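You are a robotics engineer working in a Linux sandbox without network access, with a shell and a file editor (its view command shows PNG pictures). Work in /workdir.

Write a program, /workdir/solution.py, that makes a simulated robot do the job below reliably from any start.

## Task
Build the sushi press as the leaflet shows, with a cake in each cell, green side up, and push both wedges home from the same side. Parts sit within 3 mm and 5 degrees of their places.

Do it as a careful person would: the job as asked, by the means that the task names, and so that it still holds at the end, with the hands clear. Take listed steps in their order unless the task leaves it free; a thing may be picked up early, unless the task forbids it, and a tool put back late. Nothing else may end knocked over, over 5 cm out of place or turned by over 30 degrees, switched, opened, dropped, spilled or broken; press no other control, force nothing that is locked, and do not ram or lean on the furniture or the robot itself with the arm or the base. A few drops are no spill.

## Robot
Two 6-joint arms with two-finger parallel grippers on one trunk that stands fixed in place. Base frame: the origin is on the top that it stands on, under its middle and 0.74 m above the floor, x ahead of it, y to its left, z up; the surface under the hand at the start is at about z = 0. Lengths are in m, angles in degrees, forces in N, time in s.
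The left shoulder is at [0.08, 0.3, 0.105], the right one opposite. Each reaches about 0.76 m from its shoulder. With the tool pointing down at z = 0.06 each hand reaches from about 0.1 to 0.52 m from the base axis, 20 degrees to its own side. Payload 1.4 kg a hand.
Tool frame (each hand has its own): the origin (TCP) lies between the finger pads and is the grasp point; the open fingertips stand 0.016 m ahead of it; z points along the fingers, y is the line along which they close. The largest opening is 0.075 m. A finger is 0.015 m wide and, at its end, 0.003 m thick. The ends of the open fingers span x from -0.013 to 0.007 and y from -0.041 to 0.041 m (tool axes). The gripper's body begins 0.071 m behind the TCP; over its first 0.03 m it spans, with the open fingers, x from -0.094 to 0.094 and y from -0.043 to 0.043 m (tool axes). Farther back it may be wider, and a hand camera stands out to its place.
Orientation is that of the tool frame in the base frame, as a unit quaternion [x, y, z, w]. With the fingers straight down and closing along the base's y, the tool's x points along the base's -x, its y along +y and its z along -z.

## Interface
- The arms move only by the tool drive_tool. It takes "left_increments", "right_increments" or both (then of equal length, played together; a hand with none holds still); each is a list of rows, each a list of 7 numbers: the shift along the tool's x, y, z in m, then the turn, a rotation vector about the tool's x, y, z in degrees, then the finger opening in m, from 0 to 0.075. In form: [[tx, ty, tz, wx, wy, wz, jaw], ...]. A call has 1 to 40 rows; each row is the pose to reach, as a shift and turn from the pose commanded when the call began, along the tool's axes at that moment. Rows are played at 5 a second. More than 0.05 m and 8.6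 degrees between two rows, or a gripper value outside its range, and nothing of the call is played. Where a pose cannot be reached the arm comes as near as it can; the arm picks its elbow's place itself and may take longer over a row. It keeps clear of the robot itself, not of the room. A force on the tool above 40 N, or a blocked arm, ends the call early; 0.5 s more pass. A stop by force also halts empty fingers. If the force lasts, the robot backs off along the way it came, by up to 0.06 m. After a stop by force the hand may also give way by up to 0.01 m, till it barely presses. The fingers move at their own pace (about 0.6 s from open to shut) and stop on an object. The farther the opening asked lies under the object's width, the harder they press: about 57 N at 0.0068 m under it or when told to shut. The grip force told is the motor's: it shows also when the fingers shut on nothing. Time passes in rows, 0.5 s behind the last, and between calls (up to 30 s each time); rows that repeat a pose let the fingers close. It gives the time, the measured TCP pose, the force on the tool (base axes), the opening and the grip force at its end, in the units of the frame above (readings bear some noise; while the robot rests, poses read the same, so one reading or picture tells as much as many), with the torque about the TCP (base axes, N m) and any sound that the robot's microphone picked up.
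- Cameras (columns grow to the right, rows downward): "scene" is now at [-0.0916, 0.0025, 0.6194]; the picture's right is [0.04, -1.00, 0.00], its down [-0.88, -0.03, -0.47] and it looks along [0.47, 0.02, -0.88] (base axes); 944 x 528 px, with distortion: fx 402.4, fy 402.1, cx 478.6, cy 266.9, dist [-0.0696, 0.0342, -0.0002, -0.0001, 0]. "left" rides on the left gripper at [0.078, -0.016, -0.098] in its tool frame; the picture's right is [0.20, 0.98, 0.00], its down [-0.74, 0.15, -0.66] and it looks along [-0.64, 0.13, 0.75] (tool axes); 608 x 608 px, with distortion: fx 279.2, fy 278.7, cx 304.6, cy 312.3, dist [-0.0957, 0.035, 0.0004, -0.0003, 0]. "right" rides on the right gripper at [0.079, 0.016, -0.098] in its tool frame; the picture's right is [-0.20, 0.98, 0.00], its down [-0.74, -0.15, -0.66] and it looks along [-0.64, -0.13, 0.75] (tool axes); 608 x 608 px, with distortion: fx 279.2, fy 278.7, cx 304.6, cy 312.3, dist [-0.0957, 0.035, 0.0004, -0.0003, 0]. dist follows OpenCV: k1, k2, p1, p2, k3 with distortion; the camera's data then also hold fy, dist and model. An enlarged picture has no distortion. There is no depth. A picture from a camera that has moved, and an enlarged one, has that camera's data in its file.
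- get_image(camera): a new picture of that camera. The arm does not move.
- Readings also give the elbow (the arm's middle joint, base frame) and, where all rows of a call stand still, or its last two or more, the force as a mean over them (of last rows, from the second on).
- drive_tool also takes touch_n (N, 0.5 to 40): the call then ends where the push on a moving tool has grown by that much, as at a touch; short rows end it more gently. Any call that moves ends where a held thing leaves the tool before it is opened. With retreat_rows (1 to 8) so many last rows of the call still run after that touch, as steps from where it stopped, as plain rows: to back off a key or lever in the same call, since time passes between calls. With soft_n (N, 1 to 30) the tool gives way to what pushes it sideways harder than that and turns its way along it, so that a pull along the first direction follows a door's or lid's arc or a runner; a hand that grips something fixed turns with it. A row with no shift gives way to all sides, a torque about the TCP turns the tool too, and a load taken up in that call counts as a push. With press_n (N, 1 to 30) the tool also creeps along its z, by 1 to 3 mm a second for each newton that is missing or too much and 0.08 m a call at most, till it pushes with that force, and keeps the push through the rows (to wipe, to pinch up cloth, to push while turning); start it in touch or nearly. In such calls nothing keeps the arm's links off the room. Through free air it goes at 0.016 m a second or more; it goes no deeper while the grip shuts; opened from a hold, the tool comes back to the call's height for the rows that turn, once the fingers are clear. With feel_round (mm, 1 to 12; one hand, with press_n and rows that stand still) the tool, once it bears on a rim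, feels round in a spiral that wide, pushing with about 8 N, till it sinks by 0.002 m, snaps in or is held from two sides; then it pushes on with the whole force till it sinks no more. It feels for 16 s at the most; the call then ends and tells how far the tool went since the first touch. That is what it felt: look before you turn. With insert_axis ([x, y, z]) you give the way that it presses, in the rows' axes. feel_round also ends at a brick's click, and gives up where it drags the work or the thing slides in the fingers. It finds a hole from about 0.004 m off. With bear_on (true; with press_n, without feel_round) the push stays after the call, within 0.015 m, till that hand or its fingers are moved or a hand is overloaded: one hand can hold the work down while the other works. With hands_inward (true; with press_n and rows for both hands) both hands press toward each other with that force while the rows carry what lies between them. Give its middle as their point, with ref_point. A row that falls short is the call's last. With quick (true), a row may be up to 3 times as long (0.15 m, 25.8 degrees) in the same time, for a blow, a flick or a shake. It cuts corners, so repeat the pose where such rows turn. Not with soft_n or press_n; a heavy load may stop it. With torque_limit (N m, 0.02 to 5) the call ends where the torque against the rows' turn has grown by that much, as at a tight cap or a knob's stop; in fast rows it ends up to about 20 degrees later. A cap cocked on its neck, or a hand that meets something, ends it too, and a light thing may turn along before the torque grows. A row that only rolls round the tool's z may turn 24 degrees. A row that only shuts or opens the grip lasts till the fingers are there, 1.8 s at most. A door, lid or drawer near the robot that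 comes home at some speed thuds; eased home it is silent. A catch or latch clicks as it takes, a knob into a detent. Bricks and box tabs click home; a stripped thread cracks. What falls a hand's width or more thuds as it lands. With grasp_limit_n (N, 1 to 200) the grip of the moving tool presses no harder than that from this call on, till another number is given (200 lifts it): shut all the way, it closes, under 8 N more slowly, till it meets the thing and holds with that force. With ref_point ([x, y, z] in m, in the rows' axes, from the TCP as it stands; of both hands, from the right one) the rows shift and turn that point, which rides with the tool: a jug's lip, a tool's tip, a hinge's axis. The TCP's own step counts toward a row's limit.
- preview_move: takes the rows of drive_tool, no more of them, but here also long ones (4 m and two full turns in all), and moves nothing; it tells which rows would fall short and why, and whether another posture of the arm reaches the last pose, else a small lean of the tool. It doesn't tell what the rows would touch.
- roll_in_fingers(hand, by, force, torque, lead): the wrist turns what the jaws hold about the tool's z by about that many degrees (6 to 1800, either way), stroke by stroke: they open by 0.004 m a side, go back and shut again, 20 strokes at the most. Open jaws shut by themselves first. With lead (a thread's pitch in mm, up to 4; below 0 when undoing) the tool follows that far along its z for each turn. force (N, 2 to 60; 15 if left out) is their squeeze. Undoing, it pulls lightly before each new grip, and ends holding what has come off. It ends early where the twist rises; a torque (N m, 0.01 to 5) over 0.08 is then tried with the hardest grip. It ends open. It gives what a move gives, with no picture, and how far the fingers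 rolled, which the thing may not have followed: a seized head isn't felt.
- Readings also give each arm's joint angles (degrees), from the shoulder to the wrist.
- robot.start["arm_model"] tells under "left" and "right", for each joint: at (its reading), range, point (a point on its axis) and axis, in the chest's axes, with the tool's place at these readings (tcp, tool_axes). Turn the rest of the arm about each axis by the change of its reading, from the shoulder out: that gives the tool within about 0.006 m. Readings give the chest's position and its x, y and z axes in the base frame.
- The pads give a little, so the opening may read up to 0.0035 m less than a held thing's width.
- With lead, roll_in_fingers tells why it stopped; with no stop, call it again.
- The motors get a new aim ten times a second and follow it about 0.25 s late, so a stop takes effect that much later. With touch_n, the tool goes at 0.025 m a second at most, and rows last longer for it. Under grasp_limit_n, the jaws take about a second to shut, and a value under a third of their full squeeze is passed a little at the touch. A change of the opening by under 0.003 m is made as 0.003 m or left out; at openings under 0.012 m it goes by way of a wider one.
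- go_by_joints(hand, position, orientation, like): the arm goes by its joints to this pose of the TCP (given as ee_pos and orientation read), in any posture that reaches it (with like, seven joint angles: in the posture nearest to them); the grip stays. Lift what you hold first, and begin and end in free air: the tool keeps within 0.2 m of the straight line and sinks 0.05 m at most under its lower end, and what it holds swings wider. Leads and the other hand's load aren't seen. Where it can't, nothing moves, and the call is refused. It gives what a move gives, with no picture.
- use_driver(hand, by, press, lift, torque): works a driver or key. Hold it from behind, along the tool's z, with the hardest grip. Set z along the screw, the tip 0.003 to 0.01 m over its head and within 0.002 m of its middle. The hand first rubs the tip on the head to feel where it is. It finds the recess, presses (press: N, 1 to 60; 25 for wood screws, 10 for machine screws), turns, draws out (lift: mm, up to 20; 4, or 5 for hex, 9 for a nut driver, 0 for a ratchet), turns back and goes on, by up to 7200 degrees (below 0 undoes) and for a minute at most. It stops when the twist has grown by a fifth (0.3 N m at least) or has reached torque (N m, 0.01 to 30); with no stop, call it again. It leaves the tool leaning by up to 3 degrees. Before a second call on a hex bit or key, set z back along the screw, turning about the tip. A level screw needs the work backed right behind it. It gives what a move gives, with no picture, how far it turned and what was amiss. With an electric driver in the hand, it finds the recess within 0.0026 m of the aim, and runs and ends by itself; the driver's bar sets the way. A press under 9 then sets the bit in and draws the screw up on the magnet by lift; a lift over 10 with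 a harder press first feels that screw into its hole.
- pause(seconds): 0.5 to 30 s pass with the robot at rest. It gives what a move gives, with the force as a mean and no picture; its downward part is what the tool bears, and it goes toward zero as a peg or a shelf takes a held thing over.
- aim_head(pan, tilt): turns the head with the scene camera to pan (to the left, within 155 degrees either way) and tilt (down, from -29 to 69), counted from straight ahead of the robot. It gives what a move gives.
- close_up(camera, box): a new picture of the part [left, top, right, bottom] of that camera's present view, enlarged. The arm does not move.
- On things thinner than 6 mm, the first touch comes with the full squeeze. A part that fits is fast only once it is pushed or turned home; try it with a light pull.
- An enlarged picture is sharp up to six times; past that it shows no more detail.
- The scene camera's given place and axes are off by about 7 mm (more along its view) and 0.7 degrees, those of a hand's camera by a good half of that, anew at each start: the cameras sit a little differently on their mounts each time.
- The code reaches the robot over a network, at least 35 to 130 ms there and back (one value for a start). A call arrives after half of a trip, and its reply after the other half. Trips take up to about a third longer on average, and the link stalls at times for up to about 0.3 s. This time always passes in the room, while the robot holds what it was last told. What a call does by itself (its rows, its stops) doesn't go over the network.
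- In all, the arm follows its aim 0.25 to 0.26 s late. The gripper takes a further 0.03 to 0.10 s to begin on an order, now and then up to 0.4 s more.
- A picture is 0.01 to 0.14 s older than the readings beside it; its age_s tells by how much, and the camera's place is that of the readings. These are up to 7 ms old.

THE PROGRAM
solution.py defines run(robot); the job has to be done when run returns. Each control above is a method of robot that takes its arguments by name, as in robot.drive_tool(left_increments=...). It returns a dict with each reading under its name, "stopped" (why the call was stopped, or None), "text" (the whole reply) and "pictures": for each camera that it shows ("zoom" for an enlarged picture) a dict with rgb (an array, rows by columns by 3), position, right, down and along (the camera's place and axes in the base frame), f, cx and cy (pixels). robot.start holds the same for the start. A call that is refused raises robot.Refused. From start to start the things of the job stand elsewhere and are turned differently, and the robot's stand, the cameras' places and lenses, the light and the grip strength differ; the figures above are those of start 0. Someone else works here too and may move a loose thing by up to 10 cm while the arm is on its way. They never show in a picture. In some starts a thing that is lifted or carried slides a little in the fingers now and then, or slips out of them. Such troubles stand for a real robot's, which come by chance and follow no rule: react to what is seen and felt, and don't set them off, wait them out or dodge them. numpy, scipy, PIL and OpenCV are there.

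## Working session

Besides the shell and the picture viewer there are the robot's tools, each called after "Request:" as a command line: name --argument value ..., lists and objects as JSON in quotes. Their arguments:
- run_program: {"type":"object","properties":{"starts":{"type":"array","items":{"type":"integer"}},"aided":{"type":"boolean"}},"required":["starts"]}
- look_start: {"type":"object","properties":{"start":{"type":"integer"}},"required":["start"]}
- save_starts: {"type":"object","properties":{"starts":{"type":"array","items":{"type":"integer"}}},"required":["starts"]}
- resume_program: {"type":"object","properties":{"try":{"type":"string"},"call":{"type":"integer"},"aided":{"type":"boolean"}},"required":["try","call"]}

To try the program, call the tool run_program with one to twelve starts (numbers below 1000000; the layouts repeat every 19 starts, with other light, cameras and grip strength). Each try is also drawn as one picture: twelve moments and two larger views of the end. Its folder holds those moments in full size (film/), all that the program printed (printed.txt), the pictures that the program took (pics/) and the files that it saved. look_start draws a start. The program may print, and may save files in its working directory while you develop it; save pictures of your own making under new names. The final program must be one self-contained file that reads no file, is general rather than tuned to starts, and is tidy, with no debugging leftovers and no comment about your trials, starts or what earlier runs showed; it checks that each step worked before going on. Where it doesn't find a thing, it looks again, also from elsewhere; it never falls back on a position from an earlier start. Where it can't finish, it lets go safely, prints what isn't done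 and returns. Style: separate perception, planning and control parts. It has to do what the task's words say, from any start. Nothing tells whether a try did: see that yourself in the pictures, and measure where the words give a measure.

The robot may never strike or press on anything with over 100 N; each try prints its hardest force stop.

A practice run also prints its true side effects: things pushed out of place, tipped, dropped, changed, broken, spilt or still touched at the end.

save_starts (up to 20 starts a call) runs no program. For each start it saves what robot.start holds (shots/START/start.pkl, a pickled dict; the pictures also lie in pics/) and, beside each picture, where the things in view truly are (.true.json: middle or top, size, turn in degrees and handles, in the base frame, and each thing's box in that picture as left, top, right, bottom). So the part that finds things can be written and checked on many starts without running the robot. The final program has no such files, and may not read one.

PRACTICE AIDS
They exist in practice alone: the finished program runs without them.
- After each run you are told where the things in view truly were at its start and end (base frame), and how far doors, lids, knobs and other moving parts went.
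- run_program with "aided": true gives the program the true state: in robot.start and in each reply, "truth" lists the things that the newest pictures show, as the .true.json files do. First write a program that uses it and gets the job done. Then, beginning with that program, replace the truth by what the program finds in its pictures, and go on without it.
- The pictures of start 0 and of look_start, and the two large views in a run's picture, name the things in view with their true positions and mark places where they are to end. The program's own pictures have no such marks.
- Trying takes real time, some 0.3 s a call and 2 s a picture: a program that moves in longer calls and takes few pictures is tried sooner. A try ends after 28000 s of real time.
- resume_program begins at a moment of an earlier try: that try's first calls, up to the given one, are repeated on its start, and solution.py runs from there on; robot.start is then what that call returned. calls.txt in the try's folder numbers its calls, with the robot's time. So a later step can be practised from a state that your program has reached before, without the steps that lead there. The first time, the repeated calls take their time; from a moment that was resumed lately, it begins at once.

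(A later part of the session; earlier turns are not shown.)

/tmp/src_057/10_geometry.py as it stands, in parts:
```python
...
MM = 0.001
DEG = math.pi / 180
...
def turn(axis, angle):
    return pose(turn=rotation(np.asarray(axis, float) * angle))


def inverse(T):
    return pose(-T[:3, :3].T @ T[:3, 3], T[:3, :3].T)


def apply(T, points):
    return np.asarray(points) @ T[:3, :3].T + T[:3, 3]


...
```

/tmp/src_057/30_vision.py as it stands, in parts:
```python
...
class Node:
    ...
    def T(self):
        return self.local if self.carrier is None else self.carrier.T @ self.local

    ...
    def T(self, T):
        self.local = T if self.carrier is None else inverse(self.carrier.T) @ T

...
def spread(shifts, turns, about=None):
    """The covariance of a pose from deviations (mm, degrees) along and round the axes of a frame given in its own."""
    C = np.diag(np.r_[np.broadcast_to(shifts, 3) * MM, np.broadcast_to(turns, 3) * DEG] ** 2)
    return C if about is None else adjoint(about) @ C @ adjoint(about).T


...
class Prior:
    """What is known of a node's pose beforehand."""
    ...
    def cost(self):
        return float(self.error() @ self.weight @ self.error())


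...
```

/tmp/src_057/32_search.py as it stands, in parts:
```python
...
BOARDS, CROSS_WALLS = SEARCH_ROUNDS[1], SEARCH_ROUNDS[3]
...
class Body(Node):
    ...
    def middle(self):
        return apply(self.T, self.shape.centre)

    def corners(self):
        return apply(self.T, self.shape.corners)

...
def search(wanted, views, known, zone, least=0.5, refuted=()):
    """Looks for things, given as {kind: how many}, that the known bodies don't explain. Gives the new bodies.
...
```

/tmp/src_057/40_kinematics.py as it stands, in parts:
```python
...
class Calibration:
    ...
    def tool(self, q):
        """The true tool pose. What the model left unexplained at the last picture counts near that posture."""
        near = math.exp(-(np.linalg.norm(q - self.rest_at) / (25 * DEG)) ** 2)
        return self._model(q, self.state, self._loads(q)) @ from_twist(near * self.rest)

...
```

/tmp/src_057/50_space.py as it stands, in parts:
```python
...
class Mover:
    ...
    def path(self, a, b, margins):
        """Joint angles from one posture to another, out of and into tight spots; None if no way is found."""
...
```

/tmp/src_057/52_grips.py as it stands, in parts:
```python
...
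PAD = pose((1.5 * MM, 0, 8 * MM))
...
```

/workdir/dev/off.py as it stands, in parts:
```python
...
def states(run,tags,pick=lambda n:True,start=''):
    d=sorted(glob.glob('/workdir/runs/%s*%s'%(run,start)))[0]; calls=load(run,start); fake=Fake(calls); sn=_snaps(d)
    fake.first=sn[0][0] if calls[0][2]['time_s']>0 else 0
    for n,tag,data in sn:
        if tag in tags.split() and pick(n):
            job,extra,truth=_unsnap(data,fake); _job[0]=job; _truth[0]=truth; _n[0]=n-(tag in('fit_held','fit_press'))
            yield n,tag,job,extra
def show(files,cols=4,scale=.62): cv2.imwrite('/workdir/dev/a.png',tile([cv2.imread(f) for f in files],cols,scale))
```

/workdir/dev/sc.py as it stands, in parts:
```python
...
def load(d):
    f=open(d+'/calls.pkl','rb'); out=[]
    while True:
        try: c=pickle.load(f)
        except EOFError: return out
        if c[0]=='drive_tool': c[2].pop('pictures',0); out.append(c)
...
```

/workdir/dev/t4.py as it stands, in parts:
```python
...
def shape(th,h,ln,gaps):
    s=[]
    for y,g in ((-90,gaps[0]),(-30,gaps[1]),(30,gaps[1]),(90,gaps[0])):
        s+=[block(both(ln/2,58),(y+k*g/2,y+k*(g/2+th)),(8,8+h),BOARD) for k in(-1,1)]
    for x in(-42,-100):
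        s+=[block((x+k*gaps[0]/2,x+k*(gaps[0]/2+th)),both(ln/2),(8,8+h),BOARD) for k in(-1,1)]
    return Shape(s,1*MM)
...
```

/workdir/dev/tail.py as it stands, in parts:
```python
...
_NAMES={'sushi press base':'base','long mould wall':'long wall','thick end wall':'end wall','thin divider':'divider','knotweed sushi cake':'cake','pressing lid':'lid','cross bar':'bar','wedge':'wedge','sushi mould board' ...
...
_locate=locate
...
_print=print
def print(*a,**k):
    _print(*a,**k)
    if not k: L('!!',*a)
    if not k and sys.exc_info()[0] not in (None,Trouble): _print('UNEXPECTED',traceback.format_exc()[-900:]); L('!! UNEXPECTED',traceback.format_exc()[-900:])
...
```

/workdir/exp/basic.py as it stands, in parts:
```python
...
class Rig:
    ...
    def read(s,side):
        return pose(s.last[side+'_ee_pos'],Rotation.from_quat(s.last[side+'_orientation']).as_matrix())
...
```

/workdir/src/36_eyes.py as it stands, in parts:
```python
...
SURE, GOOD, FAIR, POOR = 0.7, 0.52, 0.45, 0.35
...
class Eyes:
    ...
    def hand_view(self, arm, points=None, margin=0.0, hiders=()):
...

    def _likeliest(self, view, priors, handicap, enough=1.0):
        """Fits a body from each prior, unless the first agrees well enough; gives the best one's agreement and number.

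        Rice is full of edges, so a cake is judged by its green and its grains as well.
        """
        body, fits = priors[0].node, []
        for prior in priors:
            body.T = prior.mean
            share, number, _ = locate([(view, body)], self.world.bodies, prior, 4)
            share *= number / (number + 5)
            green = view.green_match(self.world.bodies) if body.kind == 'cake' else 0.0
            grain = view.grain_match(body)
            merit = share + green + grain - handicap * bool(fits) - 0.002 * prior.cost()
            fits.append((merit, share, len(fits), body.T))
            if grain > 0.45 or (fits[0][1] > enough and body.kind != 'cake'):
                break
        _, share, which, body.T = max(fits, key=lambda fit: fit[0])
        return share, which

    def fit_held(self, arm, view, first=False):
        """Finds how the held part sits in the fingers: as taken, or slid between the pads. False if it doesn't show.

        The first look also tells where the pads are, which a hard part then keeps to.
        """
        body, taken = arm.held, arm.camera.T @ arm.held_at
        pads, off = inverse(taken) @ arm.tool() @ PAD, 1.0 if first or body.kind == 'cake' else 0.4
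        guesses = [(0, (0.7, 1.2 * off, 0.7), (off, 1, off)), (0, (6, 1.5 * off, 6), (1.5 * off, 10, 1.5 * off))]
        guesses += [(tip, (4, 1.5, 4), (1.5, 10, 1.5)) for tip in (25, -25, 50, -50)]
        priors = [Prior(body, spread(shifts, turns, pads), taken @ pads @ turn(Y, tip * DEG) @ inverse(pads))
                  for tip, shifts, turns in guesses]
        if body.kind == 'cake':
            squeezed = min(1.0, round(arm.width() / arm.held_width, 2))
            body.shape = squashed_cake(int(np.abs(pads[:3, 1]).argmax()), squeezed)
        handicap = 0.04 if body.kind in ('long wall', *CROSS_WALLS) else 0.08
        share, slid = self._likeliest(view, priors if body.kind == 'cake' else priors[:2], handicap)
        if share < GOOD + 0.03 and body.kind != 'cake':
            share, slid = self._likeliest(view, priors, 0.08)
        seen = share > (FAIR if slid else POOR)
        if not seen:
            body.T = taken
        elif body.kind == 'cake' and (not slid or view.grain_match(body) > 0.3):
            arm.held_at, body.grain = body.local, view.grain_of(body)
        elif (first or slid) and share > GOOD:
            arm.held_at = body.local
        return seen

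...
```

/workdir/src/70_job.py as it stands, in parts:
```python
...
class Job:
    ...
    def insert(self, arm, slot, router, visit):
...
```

Request:
run_program --starts '[104,101]' --aided true

```text
start 104: the program ran to its end; ended at 1321 s after 732 calls; force stops 0; side effects: none; picture: runs/059_start104/film.png
truly, at the start (base frame, m): sushi press base middle [0.378, -0.033, 0.07], turned -97.0 degrees; long mould wall middle [0.266, 0.284, 0.03], turned -93.0 degrees; thick end wall middle [0.406, 0.435, 0.005], turned 175.0 degrees; thin divider middle [0.426, 0.305, 0.027], turned -3.0 degrees; long mould wall middle [0.324, 0.281, 0.03], turned -93.0 degrees; thick end wall middle [0.225, 0.064, 0.019], turned 21.0 degrees; thin divider middle [0.422, 0.245, 0.027], turned -3.0 degrees; knotweed sushi cake middle [0.255, -0.135, 0.015], turned 169.0 degrees; knotweed sushi cake middle [0.27, -0.338, 0.023], turned 78.0 degrees; knotweed sushi cake middle [0.138, -0.141, 0.015], turned 126.0 degrees; pressing lid middle [0.351, -0.295, 0.027], turned -91.0 degrees; cross bar middle [0.304, -0.545, 0.007], turned -173.0 degrees; wedge middle [0.494, -0.29, 0.018], turned 95.0 degrees; wedge middle [0.464, -0.365, 0.018], turned 135.0 degrees; sushi mould board middle [0.366, 0.278, 0.008], turned -93.0 degrees; sushi cake board middle [0.372, -0.333, 0.004], turned -91.0 degrees
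truly, at the end (base frame, m): sushi press base middle [0.378, -0.033, 0.07], turned -97.0 degrees; long mould wall middle [0.346, -0.028, 0.044], turned 83.0 degrees; thick end wall middle [0.367, -0.118, 0.047], turned 173.0 degrees; thin divider middle [0.375, -0.059, 0.047], turned -7.0 degrees; long mould wall middle [0.411, -0.036, 0.044], turned -97.0 degrees; thick end wall middle [0.389, 0.053, 0.047], turned -7.0 degrees; thin divider middle [0.382, -0.004, 0.047], turned -7.0 degrees; knotweed sushi cake middle [0.379, -0.031, 0.043], turned -97.0 degrees; knotweed sushi cake middle [0.37, -0.088, 0.043], turned -97.0 degrees; pressing lid middle [0.379, -0.032, 0.077], turned -97.0 degrees; cross bar middle [0.378, -0.033, 0.103], turned -97.0 degrees; wedge middle [0.39, 0.089, 0.12], turned -97.0 degrees; wedge middle [0.358, -0.153, 0.12], turned -97.0 degrees; blue tea bowl middle [0.027, -0.77, 0.023], turned -90.0 degrees; blue tea bowl middle [0.123, -0.738, 0.023], turned -90.0 degrees; side-handled teapot middle [0.078, -0.853, 0.031], turned -90.0 degrees
The middle cake: the fingers did not close on the cake as they should.
The press is built.
JUDGE OK wedges 1.3 -1.0

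start 101: the program ran to its end; ended at 1098 s after 644 calls; force stops 0; side effects: none; picture: runs/059_start101/film.png
truly, at the start (base frame, m): sushi press base middle [0.375, -0.04, 0.07], turned -90.0 degrees; long mould wall middle [0.285, 0.267, 0.03], turned -84.0 degrees; thick end wall middle [0.169, 0.342, 0.019], turned -130.0 degrees; thin divider middle [0.439, 0.313, 0.027], turned 6.0 degrees; long mould wall middle [0.343, 0.273, 0.03], turned -84.0 degrees; thick end wall middle [0.254, 0.054, 0.019], turned -90.0 degrees; thin divider middle [0.445, 0.253, 0.027], turned 6.0 degrees; knotweed sushi cake middle [0.141, -0.132, 0.015], turned -119.0 degrees; knotweed sushi cake middle [0.485, -0.258, 0.023], turned 176.0 degrees; knotweed sushi cake middle [0.263, -0.537, 0.015], turned -102.0 degrees; pressing lid middle [0.353, -0.298, 0.027], turned -91.0 degrees; cross bar middle [0.373, -0.445, 0.015], turned -1.0 degrees; wedge middle [0.265, -0.134, 0.01], turned 46.0 degrees; wedge middle [0.466, -0.123, 0.01], turned -177.0 degrees; sushi mould board middle [0.385, 0.277, 0.008], turned -84.0 degrees; sushi cake board middle [0.375, -0.337, 0.004], turned -91.0 degrees
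truly, at the end (base frame, m): sushi press base middle [0.375, -0.04, 0.07], turned -90.0 degrees; long mould wall middle [0.343, -0.039, 0.044], turned 90.0 degrees; thick end wall middle [0.376, 0.046, 0.047], turned 180.0 degrees; thin divider middle [0.376, -0.067, 0.047], turned 0.0 degrees; long mould wall middle [0.409, -0.039, 0.044], turned -90.0 degrees; thick end wall middle [0.376, -0.125, 0.047], turned 180.0 degrees; thin divider middle [0.376, -0.011, 0.047], turned 0.0 degrees; knotweed sushi cake middle [0.374, -0.041, 0.043], turned 90.0 degrees; knotweed sushi cake middle [0.376, -0.095, 0.043], turned 89.0 degrees; pressing lid middle [0.376, -0.04, 0.077], turned -90.0 degrees; cross bar middle [0.375, -0.04, 0.103], turned 90.0 degrees; wedge middle [0.37, -0.161, 0.12], turned -90.0 degrees; wedge middle [0.371, 0.082, 0.12], turned -88.0 degrees; blue tea bowl middle [0.027, -0.77, 0.023], turned -90.0 degrees; blue tea bowl middle [0.123, -0.738, 0.023], turned -90.0 degrees; side-handled teapot middle [0.078, -0.853, 0.031], turned -90.0 degrees
The left end wall stuck short of its place.
The left end wall stuck short of its place.
The left end wall stuck short of its place.
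The left end wall stuck short of its place.
The left end wall stuck short of its place.
The left end wall stuck short of its place.
The press is built.
JUDGE OK wedges 0.2 -0.8
```

```bash
cd /workdir && grep -n "stuck\|PICK\|PUT" runs/059_start101/dev.txt | cut -c1-170 | sed -n 5,22p; A=$(grep -m1 stuck runs/059_start101/dev.txt | awk '{print substr($3,2)}'); awk -v A=$A '{n=substr($3,2)+0} n>=A-22 && n<=A+28' runs/059_start101/dev.txt | cut -c6-190
```

```text
73: 151  174 #82 PICK left end wall left w10 tilt 15 cam-high jaw 28 g1.6 c0.0 drop None at [198.7 378.6  33.5] 
82: 178  212 #97 PUT left w10 tilt 37 cam-high jaw 22 g0.0 c15.1 drop None at [174.1  41.7 124.1] HANDOVER to right w10 tilt 37 cam-low jaw 32 g2.2 c15.1 drop None at [12
102: 265  327 #139 PUT right w10 tilt 60 cam-low jaw 20 g0.0 c2.6 drop 0.0 at [317.8  45.2  64.2]
117: 278  342 #150 !! The left end wall stuck short of its place.
136: 297  355 #162 !! The left end wall stuck short of its place.
151: 310  365 #172 !! The left end wall stuck short of its place.
167: 326  378 #183 !! The left end wall stuck short of its place.
182: 340  387 #193 !! The left end wall stuck short of its place.
201: 357  400 #205 !! The left end wall stuck short of its place.
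203: 367  402 #208 PUT right w10 tilt 22 cam-high jaw 26 g0.0 c0.0 drop None at [202.1 -55.  112.4]
207: 380  425 #217 PICK left end wall right w10 tilt 30 cam-high jaw 28 g2.2 c0.0 drop None at [203.3 -59.1 106.5] 
210: 387  430 #223 PICK left end wall right w10 tilt 30 cam-high jaw 28 g2.2 c0.0 drop None at [217.3 -65.6 106.5] 
219: 396  442 #234 PUT right w10 tilt 60 cam-low jaw 20 g0.0 c2.8 drop 0.0 at [318.1  45.1  66.6]
236: 419  466 #250 PICK right end wall right w10 tilt 15 cam-low jaw 28 g1.7 c0.0 drop None at [253.2  99.7  34.4] 
245: 431  486 #263 PUT right w10 tilt 15 cam-low jaw 20 g0.0 c2.7 drop 0.004 at [ 420.8 -126.7   66.2]
266: 453  515 #285 PICK left divider left w6 tilt 15 cam-low jaw 24 g0.6 c0.0 drop None at [437.6 251.9  41.8] 
275: 470  543 #301 PUT left w6 tilt 15 cam-low jaw 16 g0.0 c0.1 drop 0.0 at [366.9 -12.6  62.2]
298: 491  566 #320 PICK right divider left w6 tilt 30 cam-low jaw 24 g0.6 c0.0 drop None at [438.3 312.4  41.6] 
 310 #129       drive right 7 [-1.6  0.1 41. ] {'touch_n': 5.0} F [-0.6  0.9  0.7] w 31.6   
 313 #129     feel_to left 1.1 [ 0.4 -0.8  0.7] 0.5 deg
 313 #130       drive right 2 [-0.2  0.1  4.1] {'touch_n': 5.0} F [-0.3 -1.  -0.1] w 31.6   
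 314 #130     feel_to left 0.9 [-0.1 -0.3  0.8] 0.1 deg
 316 #132     shut {'grasp_limit_n': 40.0} w 9.0 N 36.8
 327 #137     held True 0.78/83 moved [-0.8 -0.  -0.6  0.4 -0.   0.1] w 9.0 err [ 0.7 -0.6  0.4] yaw 59/-121 tilt 22/22
 327 #138     check False 0.78/715 [0. 0. 0. 0. 0. 0.]
 327 #139 PUT right w10 tilt 60 cam-low jaw 20 g0.0 c2.6 drop 0.0 at [317.8  45.2  64.2]
 332 #141     held True 0.58/91 moved [ 0.1 -0.1 -0.1 -0.1  0.  -0.1] w 9.0 err [ 1.1 -2.   0.3] yaw 0/-179 tilt 0/1
 335 #144     held True 0.62/84 moved [-0.1  0.   0.1 -0.   0.1 -0. ] w 9.0 err [-0.3 -1.2 -0.2] yaw 0/-179 tilt 0/0
 335 #144     press right True 0.54/901 cam moved [-0.5 -0.2 -1.2 -0.   0.2 -0.3] mount [ 2.2 -0.1  6.9] sd [0.9 1.  1. ]
 335 #145       drive right 2 [-0.7 -0.2  0.8] {'touch_n': 8.0} F [-1.4 -2.6 -1.4] w 9.0   
 337 #145     feel_to left 1.0 [-0.1  0.9 -0.4] 0.2 deg
 337 #146       drive right 4 [18.2  0.6 11.5] {'touch_n': 5.0} F [0.6 0.7 0.1] w 9.0   
 339 #146     feel_to left 1.1 [ 0.7 -0.4  0.8] 0.2 deg
 339 #147     held True 0.64/61 moved [ 0.   0.  -0.   0.   0.1 -0. ] w 9.0 err [-1.  -0.2 -0.3] yaw -0/-180 tilt 0/0
 339 #147     press right True 0.46/695 cam moved [ 0.1 -0.4 -0.3 -0.1  0.  -0. ] mount [ 2.3 -0.   6.8] sd [0.9 1.  1. ]
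 339 #148       drive right 2 [-0.2 -0.2  0. ] {'touch_n': 8.0} F [ 0.3 -0.7 -0.1] w 9.0   
 341 #148     feel_to left 0.7 [ 0.2 -0.2  0.6] 0.1 deg
 341 #149       drive right 3 [8.1 0.3 5.1] {'touch_n': 8.0} F [-0.1  0.4  0. ] w 9.0   
 342 #149     feel_to left 1.9 [ 0.7 -0.3  1.7] 0.2 deg
 342 #150     held True 0.34/42 moved [-2.4 -0.8  5.   3.5  8.3  2.2] w 9.0 err [ 2.3 -5.4 -8.1] yaw -4/-180 tilt 8/0
 342 #150 !! The left end wall stuck short of its place.
 345 #152     check False 0.72/134 [0. 0. 0. 0. 0. 0.]
 345 #154     held True 0.26/35 moved [-0.3 -0.   0.1  0.   1.9  0. ] w 9.0 err [ 2.1 -3.2 -8.7] yaw 0/-176 tilt 2/8
 345 #154     press right True 0.60/349 cam moved [-1.   0.3  0.7  0.   0.1 -0.1] mount [ 2.3 -0.   6.9] sd [0.9 0.9 0.9]
 345 #155       drive right 2 [ 0.7  1.4 -0.2] {'touch_n': 8.0} F [-0.1  1.9 -0.1] w 9.0   
 348 #155     feel_to left 1.0 [ 0.3 -0.8 -0.4] 0.2 deg
 348 #156     held True 0.24/48 moved [ 0.3 -0.   0.1  0.  -1.9 -0.1] w 9.0 err [ 2.9 -4.7 -7. ] yaw 0/-176 tilt 2/10
 348 #156     press right True 0.60/364 cam moved [-1.   0.5 -0.3 -0.   0.4  0.1] mount [2.4 0.  7. ] sd [0.9 0.9 0.9]
 348 #157       drive right 2 [-0.4  0.   0.1] {'touch_n': 8.0} F [-0.5 -1.2 -0.4] w 9.0   
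 350 #157     feel_to left 2.1 [-0.1 -2.1 -0.1] 0.5 deg
 350 #158       drive right 2 [-0.1  0.9  0. ] {'touch_n': 8.0} F [-0.6 -1.7  0. ] w 9.0   
 351 #158     feel_to left 1.3 [ 0.2 -1.3  0.2] 0.7 deg
 351 #159     held True 0.23/35 moved [-0.1 -0.  -0.1 -0.   0.2  0. ] w 9.0 err [ 3.8 -5.8 -7.5] yaw -0/-176 tilt 0/9
 351 #159     press right True 0.59/379 cam moved [-0.   0.5 -1.4  0.   0.3  0.2] mount [2.4 0.2 7. ] sd [0.9 0.9 0.9]
 351 #160       drive right 2 [-0.3 -0.6  1.3] {'touch_n': 8.0} F [-0.3 -2.8  0. ] w 9.0   
 354 #160     feel_to left 0.7 [ 0.3 -0.4 -0.5] 0.5 deg
 354 #161       drive right 3 [8.7 0.5 3.8] {'touch_n': 8.0} F [-0.2 -2.5  0.8] w 9.0   
 355 #161     feel_to left 2.6 [ 1.2 -0.6  2.2] 0.6 deg
 355 #162     held True 0.35/22 moved [ 0.   0.   0.  -0.  -0.2  0. ] w 9.0 err [ 2.4 -5.1 -7.7] yaw -0/-177 tilt 1/9
 355 #162 !! The left end wall stuck short of its place.
 357 #164     check False 0.69/97 [0. 0. 0. 0. 0. 0.]
 357 #166     held True 0.26/24 moved [-0.  -0.  -0.  -0.   0.3 -0. ] w 9.0 err [ 2.7 -4.7 -6.8] yaw 0/-176 tilt 1/8
 357 #166     press right True 0.58/320 cam moved [-0.2 -0.4  0.1  0.1 -0.  -0.1] mount [2.4 0.2 7. ] sd [0.9 0.9 0.9]
 357 #167       drive right 2 [-2.9  0.5  1.5] {'touch_n': 8.0} F [-0.6 -1.9 -1.2] w 9.0   
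 361 #167     feel_to left 1.6 [-0.2 -0.8 -1.4] 0.6 deg
 361 #168       drive right 2 [-0.2  0.1 -0. ] {'touch_n': 8.0} F [-0.9  1.6 -0.2] w 9.0   
 362 #168     feel_to left 1.3 [-0.5 -0.8 -0.9] 0.4 deg
 362 #169     held True 0.25/45 moved [-0.1 -0.  -0.   0.  -0.2  0. ] w 9.0 err [ 3.1 -4.9 -7.9] yaw 0/-176 tilt 0/8
 362 #169     press right True 0.59/355 cam moved [ 0.1  0.4 -0.  -0.  -0.   0. ] mount [2.4 0.2 7.1] sd [0.9 0.9 0.9]
 362 #170       drive right 2 [0.2 0.1 0.4] {'touch_n': 8.0} F [-0.5 -0.7 -0.2] w 9.0   
 364 #170     feel_to left 1.3 [-1.2 -0.5 -0.3] 0.2 deg
 364 #171       drive right 3 [8.6 0.5 4. ] {'touch_n': 8.0} F [-1.2 -0.6  2.7] w 9.0   
 365 #171     feel_to left 3.6 [ 1.2 -0.   3.4] 0.7 deg
 365 #172     held True 0.26/27 moved [ 0.1 -0.   0.1  0.  -0.1  0. ] w 9.0 err [ 1.7 -5.3 -7.3] yaw -0/-177 tilt 1/9
 365 #172 !! The left end wall stuck short of its place.
 368 #174     check False 0.83/124 [0. 0. 0. 0. 0. 0.]
 368 #176     held True 0.21/39 moved [-0.1  0.  -0.   0.1  0.2  0. ] w 9.0 err [ 0.8 -4.5 -7.3] yaw -0/-176 tilt 0/8
 368 #176     press right True 0.60/328 cam moved [-0.8 -0.6  1.2 -0.  -0.1 -0. ] mount [2.4 0.2 7.1] sd [0.9 0.9 0.9]
 368 #177       drive right 2 [ 0.4  0.7 -4.3] {'touch_n': 8.0} F [ 0.2  0.9 -0.1] w 9.0   
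 371 #177     feel_to left 1.4 [ 0.2  0.3 -1.4] 0.2 deg
 371 #178     held True 0.25/46 moved [-0. -0.  0. -0. -0. -0.] w 9.0 err [ 1.9 -4.6 -7.1] yaw 0/-176 tilt 0/9
 371 #178     press right True 0.56/340 cam moved [-0.6 -0.4  0.8  0.   0.1  0.1] mount [2.3 0.3 7.1] sd [0.9 0.9 0.9]
```

```bash
cd /workdir && grep -n "def support" -A8 src/30_vision.py; grep -n "def locate" -A32 src/30_vision.py; cat > dev/theld.py <<'E'
# for hard parts: share/number and true error of each prior's fit, in weak views
exec(open("/workdir/dev/off.py").read())
import re
out=[]
for d in sorted(sum([glob.glob('/workdir/runs/%s_*'%r) for r in sys.argv[2:]],[])):
    lines=open(d+'/dev.txt').read().split('\n'); want={}; first=False
    for l in lines:
        if 'shut' in l: first=True
        m=re.search(r'#(\d+) +held (\w+) ([\d.]+)/(\d+) .* w ([\d.]+)',l)
        if m:
            if float(m[3])<float(sys.argv[1]) and float(m[5])<30: want[int(m[1])]=first
            first=False
    if not want: continue
    run,start=os.path.basename(d).split('_start')
    for n,tag,job,extra in states(run,'fit_held',lambda n:n in want,'start'+start):
        arm=extra[0]; body=arm.held
        if body.kind=='cake': continue
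        view=job.eyes.hand_view(arm,body.corners(),15*MM); taken=arm.camera.T@arm.held_at
        pads,off=inverse(taken)@arm.tool()@PAD,1.0 if want[n] else 0.4
        guesses=[(0,(0.7,1.2*off,0.7),(off,1,off)),(0,(6,1.5*off,6),(1.5*off,10,1.5*off))]+[(tip,(4,1.5*off,4),(1.5*off,10,1.5*off)) for tip in (25,-25,50,-50)]
        row=[]
        for tip,sh,tu in guesses:
            p=Prior(body,spread(sh,tu,pads),taken@pads@turn(Y,tip*DEG)@inverse(pads)); body.T=p.mean
            s,k,_=_locate([(view,body)],job.world.bodies,p,4)
            ts=[t for t in _truth[0] if _NAMES.get(t['name'])==body.kind]
            t=min(ts,key=lambda t:np.linalg.norm(body.middle()-t['centre'])) if ts else None
            e=(np.linalg.norm(body.middle()-t['centre'])/MM,abs(math.acos(min(1,body.T[2,2]))/DEG-t['tilt'])) if t else (np.nan,np.nan)
            row.append((s,k,*e,p.cost(),np.linalg.norm(body.corners()-apply(taken,body.shape.corners),axis=1).max()/MM))
        out.append((run,start,n,body.kind,row))
pickle.dump(out,open('/tmp/theld_%s.pkl'%sys.argv[2],'wb')); _print(len(out))
E
(time python3 dev/theld.py 0.66 057 059 ) 2>&1 | tail -5 & (time python3 dev/theld.py 0.66 056 055) 2>&1 | tail -5; wait
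```

```text
416:def support(share, number):
417-    """How many more edge points agree than would by chance. This tells poses apart that have most edges in common."""
418-    return (share - 0.3) * number
419-
420-
421-def refine(pairs, bodies, priors, reach=6):
422-    """Fits from a good start. Pairs are (view, body); bodies are all that may hide others."""
423-    traces = trace_all(pairs, bodies, reach)
424-    covariances = adjust(traces, priors, [reach / 2, reach / 3, 1.5, 1.5, 1.2, 1.2, 1.0, 1.0])
462:def locate(pairs, bodies, prior, count=3):
463-    """Finds one node within its prior; gives the agreement, the number of edge points and the covariance."""
464-    node, results = prior.node, []
465-    for T in proposals(pairs, bodies, prior, count):
466-        node.T = T
467-        refine(pairs, bodies, [prior], 7)
468-        traces, covariances = refine(pairs, bodies, [prior], 4)
469-        share, number = agreement(traces)
470-        results.append((share - 0.002 * prior.cost(), share, number, covariances[node], node.T))
471-    _, share, number, covariance, node.T = max(results, key=lambda r: r[0])
472-    return share, number, covariance
23

real	0m43.961s
user	0m35.848s
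sys	0m5.853s
37

real	0m53.101s
user	0m53.050s
sys	0m3.685s
```

```bash
cd /workdir && cat > /tmp/show.py <<'E'
import pickle,numpy as np
o=pickle.load(open('/tmp/theld_057.pkl','rb'))+pickle.load(open('/tmp/theld_056.pkl','rb'))
for run,st,n,k,row in o:
    if st=='101' and n>156 and n<210: continue
    r=np.array(row); adj=r[:,0]*r[:,1]/(r[:,1]+5)-0.002*r[:,4]; b=2+adj[2:].argmax()
    if adj[:2].max()<0.62 or adj[1]>adj[0]+.02 or adj[b]>adj[0]:
      print(run,st,n,k[:4],' | '.join('%.2f/%3d e%.0f,%.0f d%2.0f'%(adj[i],*r[i,[1,2,3,5]]) for i in (0,1,b)))
E
python3 /tmp/show.py
```

```text
057 68 73 long 0.61/159 e2,0 d 0 | 0.62/159 e2,0 d 0 | 0.32/124 e59,57 d158
057 69 410 lid 0.61/474 e11,0 d 1 | 0.63/474 e11,0 d 1 | 0.61/474 e11,0 d 1
057 69 469 wedg 0.60/ 86 e10,1 d 1 | 0.61/ 87 e10,0 d 1 | 0.60/ 81 e10,1 d 2
057 71 160 end  0.13/196 e32,27 d 2 | 0.35/183 e7,5 d48 | 0.67/185 e4,4 d61
057 71 163 end  0.15/196 e30,24 d 3 | 0.50/166 e6,5 d43 | 0.66/173 e4,2 d54
057 71 801 divi 0.61/141 e4,0 d 0 | 0.62/140 e4,0 d 0 | 0.56/144 e4,1 d 1
057 71 804 divi 0.59/141 e4,1 d 0 | 0.60/139 e4,1 d 0 | 0.57/141 e4,0 d 1
057 71 932 lid 0.61/439 e5,0 d 0 | 0.61/440 e5,0 d 0 | 0.60/441 e5,0 d 0
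059 101 141 end  0.59/ 84 e2,1 d 0 | 0.55/ 91 e2,1 d 0 | 0.56/ 83 e2,1 d 0
059 101 144 end  0.56/ 88 e1,0 d 0 | 0.58/ 84 e1,0 d 1 | 0.56/ 79 e6,8 d13
059 101 147 end  0.57/ 69 e1,0 d 0 | 0.59/ 61 e5,5 d10 | 0.55/ 70 e7,8 d15
059 101 150 end  0.44/ 51 e2,0 d 0 | 0.45/ 51 e3,0 d 2 | 0.45/ 52 e8,8 d15
059 101 154 end  0.36/109 e10,6 d 3 | 0.35/108 e8,8 d 1 | 0.33/ 85 e15,1 d15
059 101 156 end  0.48/109 e9,8 d 0 | 0.48/109 e10,8 d 2 | 0.32/103 e14,6 d12
059 101 212 end  0.59/107 e8,7 d 0 | 0.59/106 e8,7 d 1 | 0.53/ 76 e8,1 d13
059 101 241 end  0.57/ 86 e1,0 d 0 | 0.57/ 86 e1,0 d 0 | 0.51/ 91 e1,1 d 2
059 101 246 end  0.52/ 46 e2,0 d 0 | 0.54/ 48 e4,0 d 2 | 0.49/ 43 e8,8 d15
059 101 582 wedg 0.54/ 89 e2,2 d 3 | 0.60/ 86 e1,0 d 5 | 0.66/ 37 e26,48 d50
059 104 674 wedg 0.60/ 85 e4,0 d 0 | 0.60/ 83 e4,0 d 1 | 0.56/ 81 e4,0 d 1
055 50 440 wedg 0.59/132 e16,0 d 2 | 0.62/132 e16,0 d 2 | 0.65/ 41 e17,58 d46
055 55 358 divi 0.61/109 e13,1 d 1 | 0.62/111 e14,0 d 2 | 0.58/108 e14,1 d 1
055 67 240 divi 0.58/122 e9,0 d 1 | 0.60/121 e9,0 d 1 | 0.39/ 89 e10,13 d16
056 59 539 wedg 0.56/ 83 e7,0 d 1 | 0.55/ 78 e6,0 d 1 | 0.55/ 77 e6,0 d 2
056 61 501 wedg 0.56/ 69 e7,1 d 1 | 0.54/ 62 e7,1 d 2 | 0.56/ 37 e26,51 d53
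056 62 123 end  0.60/ 94 e1,0 d 1 | 0.59/ 93 e2,1 d 2 | 0.56/ 98 e0,0 d 2
056 62 145 end  0.60/ 63 e2,1 d 1 | 0.60/ 62 e2,0 d 3 | 0.58/ 63 e2,2 d 6
056 62 149 end  0.59/ 69 e2,1 d 1 | 0.60/ 69 e3,0 d 3 | 0.55/ 69 e5,4 d10
056 62 400 bar 0.61/253 e63,2 d 1 | 0.59/260 e65,2 d 2 | 0.41/  8 e60,24 d64
056 63 148 end  0.59/ 85 e6,0 d 0 | 0.58/ 86 e6,0 d 1 | 0.57/ 83 e9,7 d13
056 63 150 end  0.61/ 87 e4,0 d 0 | 0.60/ 88 e5,1 d 3 | 0.60/ 88 e4,1 d 1
056 76 214 end  0.60/ 87 e6,0 d 0 | 0.60/ 87 e6,1 d 1 | 0.58/ 89 e6,0 d 1
056 76 216 end  0.58/ 87 e6,0 d 0 | 0.58/ 87 e6,0 d 1 | 0.52/ 95 e5,5 d 6
056 76 218 end  0.53/ 88 e6,0 d 0 | 0.55/ 88 e5,1 d 2 | 0.48/ 89 e5,2 d 3
056 76 221 end  0.59/ 87 e6,0 d 0 | 0.60/ 85 e6,1 d 3 | 0.58/ 83 e6,2 d 4
056 76 224 end  0.62/ 87 e6,0 d 0 | 0.60/ 89 e5,1 d 2 | 0.52/ 97 e6,8 d10
```

```bash
cd /workdir && cat > /tmp/e.py <<'E'
import sys; sys.path.insert(0,'dev'); from ed import *
sub('src/36_eyes.py',
'''    def _likeliest(self, view, priors, handicap, enough=1.0):
        """Fits a body from each prior, unless the first agrees well enough; gives the best one's agreement and number.

        Rice is full of edges, so a cake is judged by its green and its grains as well.
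''','''    def _likeliest(self, view, priors, handicap, enough=1.0, plenty=0):
        """Fits a body from each prior, unless the first agrees well enough; gives the best one's agreement and number.

        The later priors have a handicap, which grows where they have less than plenty of edge points to show.
        Rice is full of edges, so a cake is judged by its green and its grains as well.
''',
'''            merit = share + green + grain - handicap * bool(fits) - 0.002 * prior.cost()
''','''            merit = share + green + grain - handicap * bool(fits) * max(1, plenty / (number + 1)) - 0.002 * prior.cost()
''',
'''        guesses += [(tip, (4, 1.5, 4), (1.5, 10, 1.5)) for tip in (25, -25, 50, -50)]
''','''        guesses += [(tip, (4, 1.5 * off, 4), (1.5 * off, 10, 1.5 * off)) for tip in (25, -25, 50, -50)]
''',
'''        handicap = 0.04 if body.kind in ('long wall', *CROSS_WALLS) else 0.08
        share, slid = self._likeliest(view, priors if body.kind == 'cake' else priors[:2], handicap)
        if share < GOOD + 0.03 and body.kind != 'cake':
            share, slid = self._likeliest(view, priors, 0.08)
''','''        handicap, plenty = (0.04, 150) if body.kind in ('long wall', *CROSS_WALLS) else (0.08, 0)
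        share, slid = self._likeliest(view, priors if body.kind == 'cake' else priors[:2], handicap, plenty=plenty)
        if share < GOOD and body.kind != 'cake':
            so_far = Prior(body, priors[0].covariance)
            share, tipped = self._likeliest(view, [so_far] + priors[2:], 0.12, plenty=150)
            slid = slid or tipped
''')
E
python3 /tmp/e.py; cat src/54_routes.py
```

```text
# ======================================================================================
# Planning: the route of a part into its slot
# ======================================================================================
PARKED = {side: np.array([115 * s, 5, 5, 75, 0, 0]) * DEG for side, s in zip(SIDES, (1, -1))}
TIGHTEST, LOWEST, STEEPEST, FIRST_LIFT, RELAY_PRICE = 0.8 * MM, 1.3 * MM, 62 * DEG, 15 * MM, 4.0
TAKING_CLEARANCES = (1.3, 2.5, 4, 6, 9, 13)
CAMERA_CORNERS = MM * np.array([(x, y, z) for x, z in ((103, -81), (122, -104)) for y in (-40, 40)])
HAND_CORNERS = np.vstack([FINGERS[1].corners, FINGERS[-1].corners, PALM.corners, CAMERA_CORNERS])


def arm_nodes(calibration, q, jaw):
    links = calibration.links(q)
    return [Node(links[k], shape) for k, shape in LINKS.items()] + hand_nodes(links[-1], jaw, calibration.mount())


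def tightness(gap):
    return 3 * max(0.0, 1 - gap / (6 * MM)) ** 2 if gap >= TIGHTEST else math.inf


def hand_bottom(T):
    return (T[..., 2, :3] @ HAND_CORNERS.T).min(-1) + T[..., 2, 3]


def strain(calibration, poses, *shifts):
    """A price for tool poses, and the same shifted, by their lean and how near they bring the joints to their ends."""
    lean = np.arccos(np.clip(-poses[:, 2, 2], -1, 1))
    price, upright = np.full(len(poses), np.inf), lean < STEEPEST
    margin = np.min([joint_margin(calibration.rough_joints(pose(offset) @ poses[upright]))
                     for offset in (np.zeros(3),) + shifts], axis=0)
    price[upright] = np.where(margin > 2.5 * DEG, np.maximum(10 * DEG - margin, 0) / (4 * DEG), np.inf)
    return price + (lean / (50 * DEG)) ** 2


def finite_order(prices):
    order = np.argsort(prices, kind='stable')
    return order[np.isfinite(prices[order])]


def cheapest(*routes):
    return min(routes, key=lambda route: route[0])


class Visit:
    """A stop of a hand at a part: the part's pose, the jaws' opening, and the shift that takes the open hand clear.

    In a slot it has a `drop`; where the other hand takes the part over, that hand's visit is the `taker`.
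    """

    def __init__(self, side, grip, part, jaw, away, cost):
        self.side, self.grip, self.part, self.jaw, self.away, self.cost = side, grip, part, jaw, away, cost
        self.T, self.drop, self.taker = part @ grip.T, None, None


class Router:
    """Chooses the arm and the grip that bring one part into a slot, if need be by way of a rest on the table."""

    def __init__(self, world, calibrations, body, slot):
        self.world, self.calibrations, self.body, self.slot = world, calibrations, body, slot
        self.grips, self.grip_poses = grips_of(body.kind)
        self.grip_costs = np.array([grip.cost for grip in self.grips])
        for T in body.failed_grips:
            self.grip_costs += 3 * np.exp(-np.linalg.norm((self.grip_poses - T) @ PAD[:, 3], axis=1) / (12 * MM))
        obstacles = world.obstacles(without=body)
        self.spaces = {side: Space(obstacles + arm_nodes(calibrations[other], PARKED[other], WIDEST))
                       for side, other in OTHER_SIDE.items()}
        self.way = world.base.T[:3, :3] @ slot.way
        places, out = slot.poses(world.base, slot.drops[0]), (slot.clear - slot.drops[0]) * self.way
        self.seat_strains = {side: np.min([strain(calibrations[side], T @ self.grip_poses, out) for T in places], 0)
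                             for side in SIDES}
        self.seats, self.onwards = {}, {}

    def visit(self, side, grip, part, clearances, taking=False):
        """The best way for the open hand to and from a part, or None. A hand that takes it must keep clear of it."""
        calibration, T, options = self.calibrations[side], part @ grip.T, []
        q = calibration.rough_joints(T)
        for clearance in clearances:
            jaw = min(grip.width + 2 * clearance * MM, WIDEST)
            own = grip.own_gap(jaw, calibration.mount())
            if own < (TIGHTEST if taking else -1 * MM):
                continue
            mover = Mover(calibration, self.spaces[side], jaw)
            gap = mover.gap(q)
            if gap < TIGHTEST:
                break
            price = (1.0 if taking else 0.4) * tightness(max(own, TIGHTEST)) + max(TIGHTEST - own, 0) / MM
            options.append((price + tightness(gap) - 0.01 * clearance, price, gap, mover))
            if own > 8 * MM:
                break
        if not options:
            return None
        _, price, gap, mover = min(options, key=lambda option: option[0])
        height = max(apply(part, self.body.shape.corners)[:, 2].max() - hand_bottom(T) + 12 * MM, 25 * MM)
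        best = None
        for away in (height * Z, min(height / -T[2, 2], 70 * MM) * -T[:3, 2]):
            least = min(gap, *(mover.gap(calibration.rough_joints(moved(T, share * away))) for share in (1, 0.6, 0.3)))
            if price + tightness(least) < (best.cost - 0.2 if best else math.inf):
                best = Visit(side, grip, part, mover.jaw, away, price + tightness(least))
            if least > gap - 0.5 * MM:
                break
        return best

    def take(self, side, grip, part):
        return self.visit(side, grip, part, TAKING_CLEARANCES, taking=True)

    def seat(self, side, grip, like=None):
        """The best way to let the part go in its slot, priced with the arm's strain; None if there is none.

        With `like`, only the way round that this pose has is thought of.
        """
        if (side, grip) not in self.seats:
            calibration, slot, best = self.calibrations[side], self.slot, None
            shut = Mover(calibration, self.spaces[side], grip.width)
            for drop in slot.drops:
                for part in slot.poses(self.world.base, drop):
                    if like is not None and distance(part, like)[1] > 45 * DEG:
                        continue
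                    T, out = part @ grip.T, (slot.clear - drop) * self.way
                    price = strain(calibration, T[None], out)[0] + (drop - slot.drops[0]) / (5 * MM)
                    visit = price < (best.cost if best else math.inf) and self.visit(side, grip, part, (1.8, 3, 5))
                    if visit:
                        coming = min(shut.gap(calibration.rough_joints(moved(T, share * out))) for share in (1, 0.5))
                        visit.cost, visit.drop = visit.cost + price + tightness(coming + 1 * MM), drop
                        best = visit if visit.cost < (best.cost if best else math.inf) else best
            self.seats[side, grip] = best
        return self.seats[side, grip]

    def take_strains(self, side, part):
        poses = part @ self.grip_poses
        above = hand_bottom(poses) > apply(part, self.body.shape.corners)[:, 2].min()
        return np.where(above, strain(self.calibrations[side], poses, FIRST_LIFT * Z) + self.grip_costs, np.inf)

    def direct(self, part, patience=60):
        """The price and the first visit of the best route with no rest between."""
        rough = np.array([self.take_strains(side, part) for side in SIDES])
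        total = rough + [self.seat_strains[side] for side in SIDES]
        best, chosen = math.inf, None
        for k, i in zip(*np.unravel_index(finite_order(total.ravel()), total.shape)):
            if total[k, i] > best - 0.5 or patience < 0:
                break
            patience -= 1 if chosen else 0.1
            take = self.take(SIDES[k], self.grips[i], part)
            seat = take and total[k, i] + take.cost < best and self.seat(SIDES[k], self.grips[i])
            if seat and rough[k, i] + take.cost + seat.cost < best:
                best, chosen = rough[k, i] + take.cost + seat.cost, take
        return best, chosen

    def _room(self, points):
        """How far points are from everything on the table."""
        cell, corner = 5 * MM, self.world.zone()[:, 0]
        free = np.zeros(np.ceil(np.ptp(self.world.zone(), axis=1) / cell).astype(int), np.uint8)
        free[1:-1, 1:-1] = 1
        feet = [Node(pose(foot), LINKS[0]) for foot in ARM_FOOT.values()]
        for node in self.world.obstacles(without=self.body)[1:] + feet:
            for solid in node.shape.solids:
                outline = np.round((apply(node.T, solid.corners)[:, :2] - corner) / cell).astype(np.int32)
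                cv2.fillConvexPoly(free, cv2.convexHull(np.ascontiguousarray(outline[:, ::-1])), 0)
        cells = np.clip(np.round((points[..., :2] - corner) / cell).astype(int), 0, np.array(free.shape) - 1)
        return cv2.distanceTransform(free, cv2.DIST_L2, 3)[cells[..., 0], cells[..., 1]] * cell

    def relays(self):
        """Poses in which the part could rest on the bare table, their prices, and guesses at the prices onward."""
        shape, (low, high) = self.body.shape, self.world.zone()[1]
        spots = [(x, y, 0) for x in np.arange(0.09, 0.5, 0.035) for y in np.arange(low + 0.12, high - 0.1, 0.05)]
        places = np.array([pose(spot) @ turn(Z, yaw) for spot in spots for yaw in np.arange(0, 360, 30) * DEG])
        poses, prices, onwards = [], [], []
        for rest, turns in RESTS[self.body.kind]:
            T = lying(self.body.kind, rest)
            size = np.ptp(apply(T, shape.corners), axis=0)
            outline = apply(T, shape.face_points[:60]) @ np.swapaxes(places[:, :3, :3], 1, 2) + places[:, None, :3, 3]
            room = self._room(outline).min(1)
            here, room = places[room > 18 * MM] @ T, room[room > 18 * MM]
            onward = self._onward_guess(T, here)
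            remote = np.linalg.norm(here[:, :2, 3] - (0.19, self.world.home[1] / 2), axis=1)
            stranded = 16 + 10 * turns + 15 * remote
            for flip in symmetries(self.body.kind):
                poses.append(here @ flip)
                prices.append(RELAY_PRICE + 0.25 * size[2] / size[:2].min()
                              + 2 * np.maximum(1 - room / (45 * MM), 0) + 3 * remote)
                onwards.append(np.minimum(onward, stranded))
        poses, prices = np.concatenate(poses), np.concatenate(prices)
        for T in self.body.rested:
            alike = np.abs((poses[:, :3, :3] * T[:3, :3]).sum(1)).min(1) > math.cos(40 * DEG)
            prices = prices + 8 * (alike & (np.linalg.norm(poses[:, :3, 3] - T[:3, 3], axis=1) < 0.08))
        return poses, prices, np.concatenate(onwards)

    def _onward_guess(self, rest, parts):
        """For parts that all lie as `rest` does: the price of the direct route, were there room to take them."""
        held, guess = rest @ self.grip_poses, np.full(len(parts), np.inf)
        usable = (hand_bottom(held) > LOWEST) & (-held[:, 2, 2] > math.cos(STEEPEST))
        for side in SIDES:
            served = set()
            for i in finite_order(np.where(usable, self.grip_costs + self.seat_strains[side], np.inf))[:150]:
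                grip = self.grips[i]
                if grip.attitude not in served and self.seat(side, grip):
                    served.add(grip.attitude)
                    price = grip.cost + self.seat(side, grip).cost
                    guess = np.minimum(guess, price + strain(self.calibrations[side], parts @ grip.T, 30 * MM * Z))
        return guess

    def relay_guesses(self, side, grip):
        poses, prices, onwards = self.relays
        usable = np.nonzero(poses[:, 2, :3] @ grip.T[:3, 2] < -math.cos(STEEPEST))[0]
        tools, guesses = poses[usable] @ grip.T, np.full(len(poses), np.inf)
        guesses[usable] = np.where(hand_bottom(tools) > LOWEST,
                                   strain(self.calibrations[side], tools, 30 * MM * Z), np.inf)
        return guesses + prices + onwards

    def relay(self, side, grip, patience=8):
        """The price from here on and the visit that sets the held part down best."""
        poses, _, onwards = self.relays
        guesses, best, chosen = self.relay_guesses(side, grip), math.inf, None
        for j in finite_order(guesses):
            if guesses[j] > best - 1.5 or patience < 0:
                break
            patience -= 1 if chosen else 0.2
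            put = self.visit(side, grip, poses[j], (1.8, 3, 5, 8))
            if put:
                if j not in self.onwards:
                    self.onwards[j] = min(self.direct(poses[j], 10)[0], onwards[j] + 5)
                price = guesses[j] - onwards[j] + put.cost + self.onwards[j]
                if price < best:
                    best, chosen = price, put
        return best, chosen

    def lay_aside(self, side, grip):
        """For a part too askew in the fingers to be set down level: a visit that lowers it to the table as it is."""
        poses, prices, _ = self.relays
        for spot in poses[finite_order(prices)[::40][:60], :3, 3]:
            tool = frame(spot, -Z, unit(np.cross(-Z, ARM_FOOT[side] - spot)))
            part = tool @ inverse(grip.T)
            part = moved(part, -min(apply(part, self.body.shape.corners)[:, 2].min(), hand_bottom(tool) - 4 * MM) * Z)
            roomy = self.spaces[side].gap([(moved(part, 12 * MM * Z), PART_CLOUDS[self.body.kind])]) > 10 * MM
            visit = roomy and self.visit(side, grip, part, (3, 5, 8))
            if visit:
                return visit
        return None

    def relay_floors(self):
        """For each grip, the least that setting the part down and going on from there could cost."""
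        poses, prices, onwards = self.relays
        floors = np.full(len(self.grips), np.inf)
        _, examples, attitudes = np.unique(poses[:, 2].round(4), return_index=True, return_inverse=True, axis=0)
        for attitude, example in enumerate(examples):
            tools = poses[example] @ self.grip_poses
            usable = (hand_bottom(tools) > LOWEST) & (-tools[:, 2, 2] > math.cos(STEEPEST))
            floors[usable] = np.minimum(floors[usable], (prices + onwards)[attitudes == attitude].min())
        return floors

    def by_relay(self):
        """The price and the first visit of the best route that has a rest between."""
        options, best, chosen, floors = [], math.inf, None, self.relay_floors
        for side in SIDES:
            rough, served = self.take_strains(side, self.body.T), {}
            for i in finite_order(rough + floors)[:600]:
                grip = self.grips[i]
                known = served.get(grip.attitude, (math.inf,))[0]
                take = rough[i] + floors[i] < known - 0.5 and self.take(side, grip, self.body.T)
                if take and rough[i] + floors[i] + take.cost < known:
                    served[grip.attitude] = rough[i] + floors[i] + take.cost, rough[i] + take.cost, take
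            options += [(price + self.relay_guesses(side, take.grip).min(initial=math.inf), price, take)
                        for _, price, take in served.values()]
        for guess, price, take in sorted(options, key=lambda option: option[0])[:5]:
            if guess < best - 1.5:
                total = price + self.relay(take.side, take.grip)[0]
                best, chosen = (total, take) if total < best else (best, chosen)
        return best, chosen

    def improvise(self):
        """For a part that no listed grip takes well: varies the grips, skewing them too, till one has room."""
        rng, part, ranked = np.random.default_rng(0), self.body.T, []
        upright = [grip for grip in self.grips if (part @ grip.T)[2, 2] < -0.45]
        for scale, count in ((1.7, 1500), (1, 250), (0.7, 200), (0.5, 200), (0.3, 150), (0.2, 150)):
            parents = [(side, grip) for _, side, grip in ranked[:12]] or list(itertools.product(SIDES, upright))
            for i in rng.integers(len(parents), size=count):
                side, grip = parents[i][0], parents[i][1].varied(rng, scale)
                ranked.append((self._shortfall(side, grip), side, grip))
            ranked.sort(key=lambda entry: entry[0])
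        takes = [(price, self.take(side, grip, part)) for price, side, grip in ranked[:30] if price < math.inf]
        return cheapest((math.inf, None), *((price + take.cost, take) for price, take in takes if take))[1]

    def _shortfall(self, side, grip):
        """The price of taking the part with a grip, which goes on rising where the hand would collide."""
        calibration, T = self.calibrations[side], self.body.T @ grip.T
        price = grip.cost + strain(calibration, T[None], 2 * FIRST_LIFT * Z)[0]
        for clearance in TAKING_CLEARANCES if price < math.inf else ():
            jaw = min(grip.width + 2 * clearance * MM, WIDEST)
            if grip.own_gap(jaw, calibration.mount()) > 2 * MM:
                gap = Mover(calibration, self.spaces[side], jaw).gap(calibration.rough_joints(T))
                return price + 2 * tightness(max(gap, TIGHTEST)) + max(TIGHTEST - gap, 0) / (0.4 * MM)
        return math.inf

    def guess(self):
        """A quick guess at the price of the route."""
        prices = [(self.take_strains(side, self.body.T) + self.seat_strains[side]).min() for side in SIDES]
        return min(3 * RELAY_PRICE, *prices)

    def next_visit(self, side, grip):
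        """Where the held part goes: into the slot or, if this grip is bad for that, to the table or the other hand."""
        seat = self.seat(side, grip)
        best = seat.cost if seat else math.inf, seat
        if best[0] > 2.5 * RELAY_PRICE:
            best = cheapest(best, self.relay(side, grip))
        return cheapest(best, handover(self, side, grip, best[0]))[1] or self.lay_aside(side, grip)


def choose_part(world, calibrations, slot):
    """The router of the best loose part for the slot, and the visit that takes it; None if none can be taken."""
    bodies = [body for body in world.loose() if body.kind == slot.kind]
    bodies = [body for body in bodies if world.on_press(body)] or bodies
    slots = [slot] + [s for s in world.slots if s.kind == slot.kind and s is not slot and not s.body]
    routers = [[Router(world, calibrations, body, s) for s in slots] for body in bodies]
    guesses = [[router.guess() for router in row] for row in routers]
    order = sorted(itertools.permutations(range(len(bodies))),
                   key=lambda p: sum(guesses[i][k] for k, i in enumerate(p)))
    for router in dict.fromkeys(routers[p[0]][0] for p in order if p):
        best = router.direct(router.body.T)
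        if best[0] > 2.5 * RELAY_PRICE:
            best = cheapest(best, router.by_relay())
        visit = cheapest(best, by_handover(router, best[0]))[1]
        if visit is None or visit.cost > 3.5:
            rival = router.improvise()
            visit = rival if rival and (visit is None or rival.cost < visit.cost - 1) else visit
        if visit:
            return router, visit
    return None


def wedge_squeeze(world, calibrations, slot, further=0.0):
    """The visit in which one finger bears on a post's back while the other pushes the wedge to its depth, or further.

    The opening then sets the depth, which the arm alone could not do as finely. The hand stands a little
    short, so that the finger behind the post is sure to touch it.
    """
    base, visits = world.base.T, []
    home, away, space = base @ slot.local, 30 * MM * Z, Space(world.obstacles(without=slot.body))
    for lean, price in ((12, 0), (9, 1), (16, 1)):
        along, closing = apply(turn(X, lean * DEG), np.array([-Z, Y]))
        tip = np.array([slot.local[0, 3], POST_HALF[1] * MM, POST_SHOULDER * MM]) + 8 * MM * along
        jaw = (tip[1] - slot.local[1, 3] - SHAPES['wedge'].low[1] - further) / closing[1]
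        pads = tip - (jaw / 2 + 1.3 * MM) * closing - 8 * MM * along
        for side, sign, sway in itertools.product(SIDES, (1, -1), (0, 15, -15, 30, -30)):
            T = base @ frame(pads, along, sign * closing)
            T = T @ shift(z=4 * MM) @ turn(Y, sway * DEG) @ shift(z=-4 * MM) @ OFF_PAD
            cost = price + abs(sway) / 10 + strain(calibrations[side], T[None], away)[0]
            if cost < math.inf:
                cost += tightness(Mover(calibrations[side], space, WIDEST).gap(calibrations[side].rough_joints(T)))
            visits.append(Visit(side, Grip('wedge', inverse(home) @ T, jaw), home, WIDEST, away, cost))
    return min(visits, key=lambda visit: visit.cost)
```

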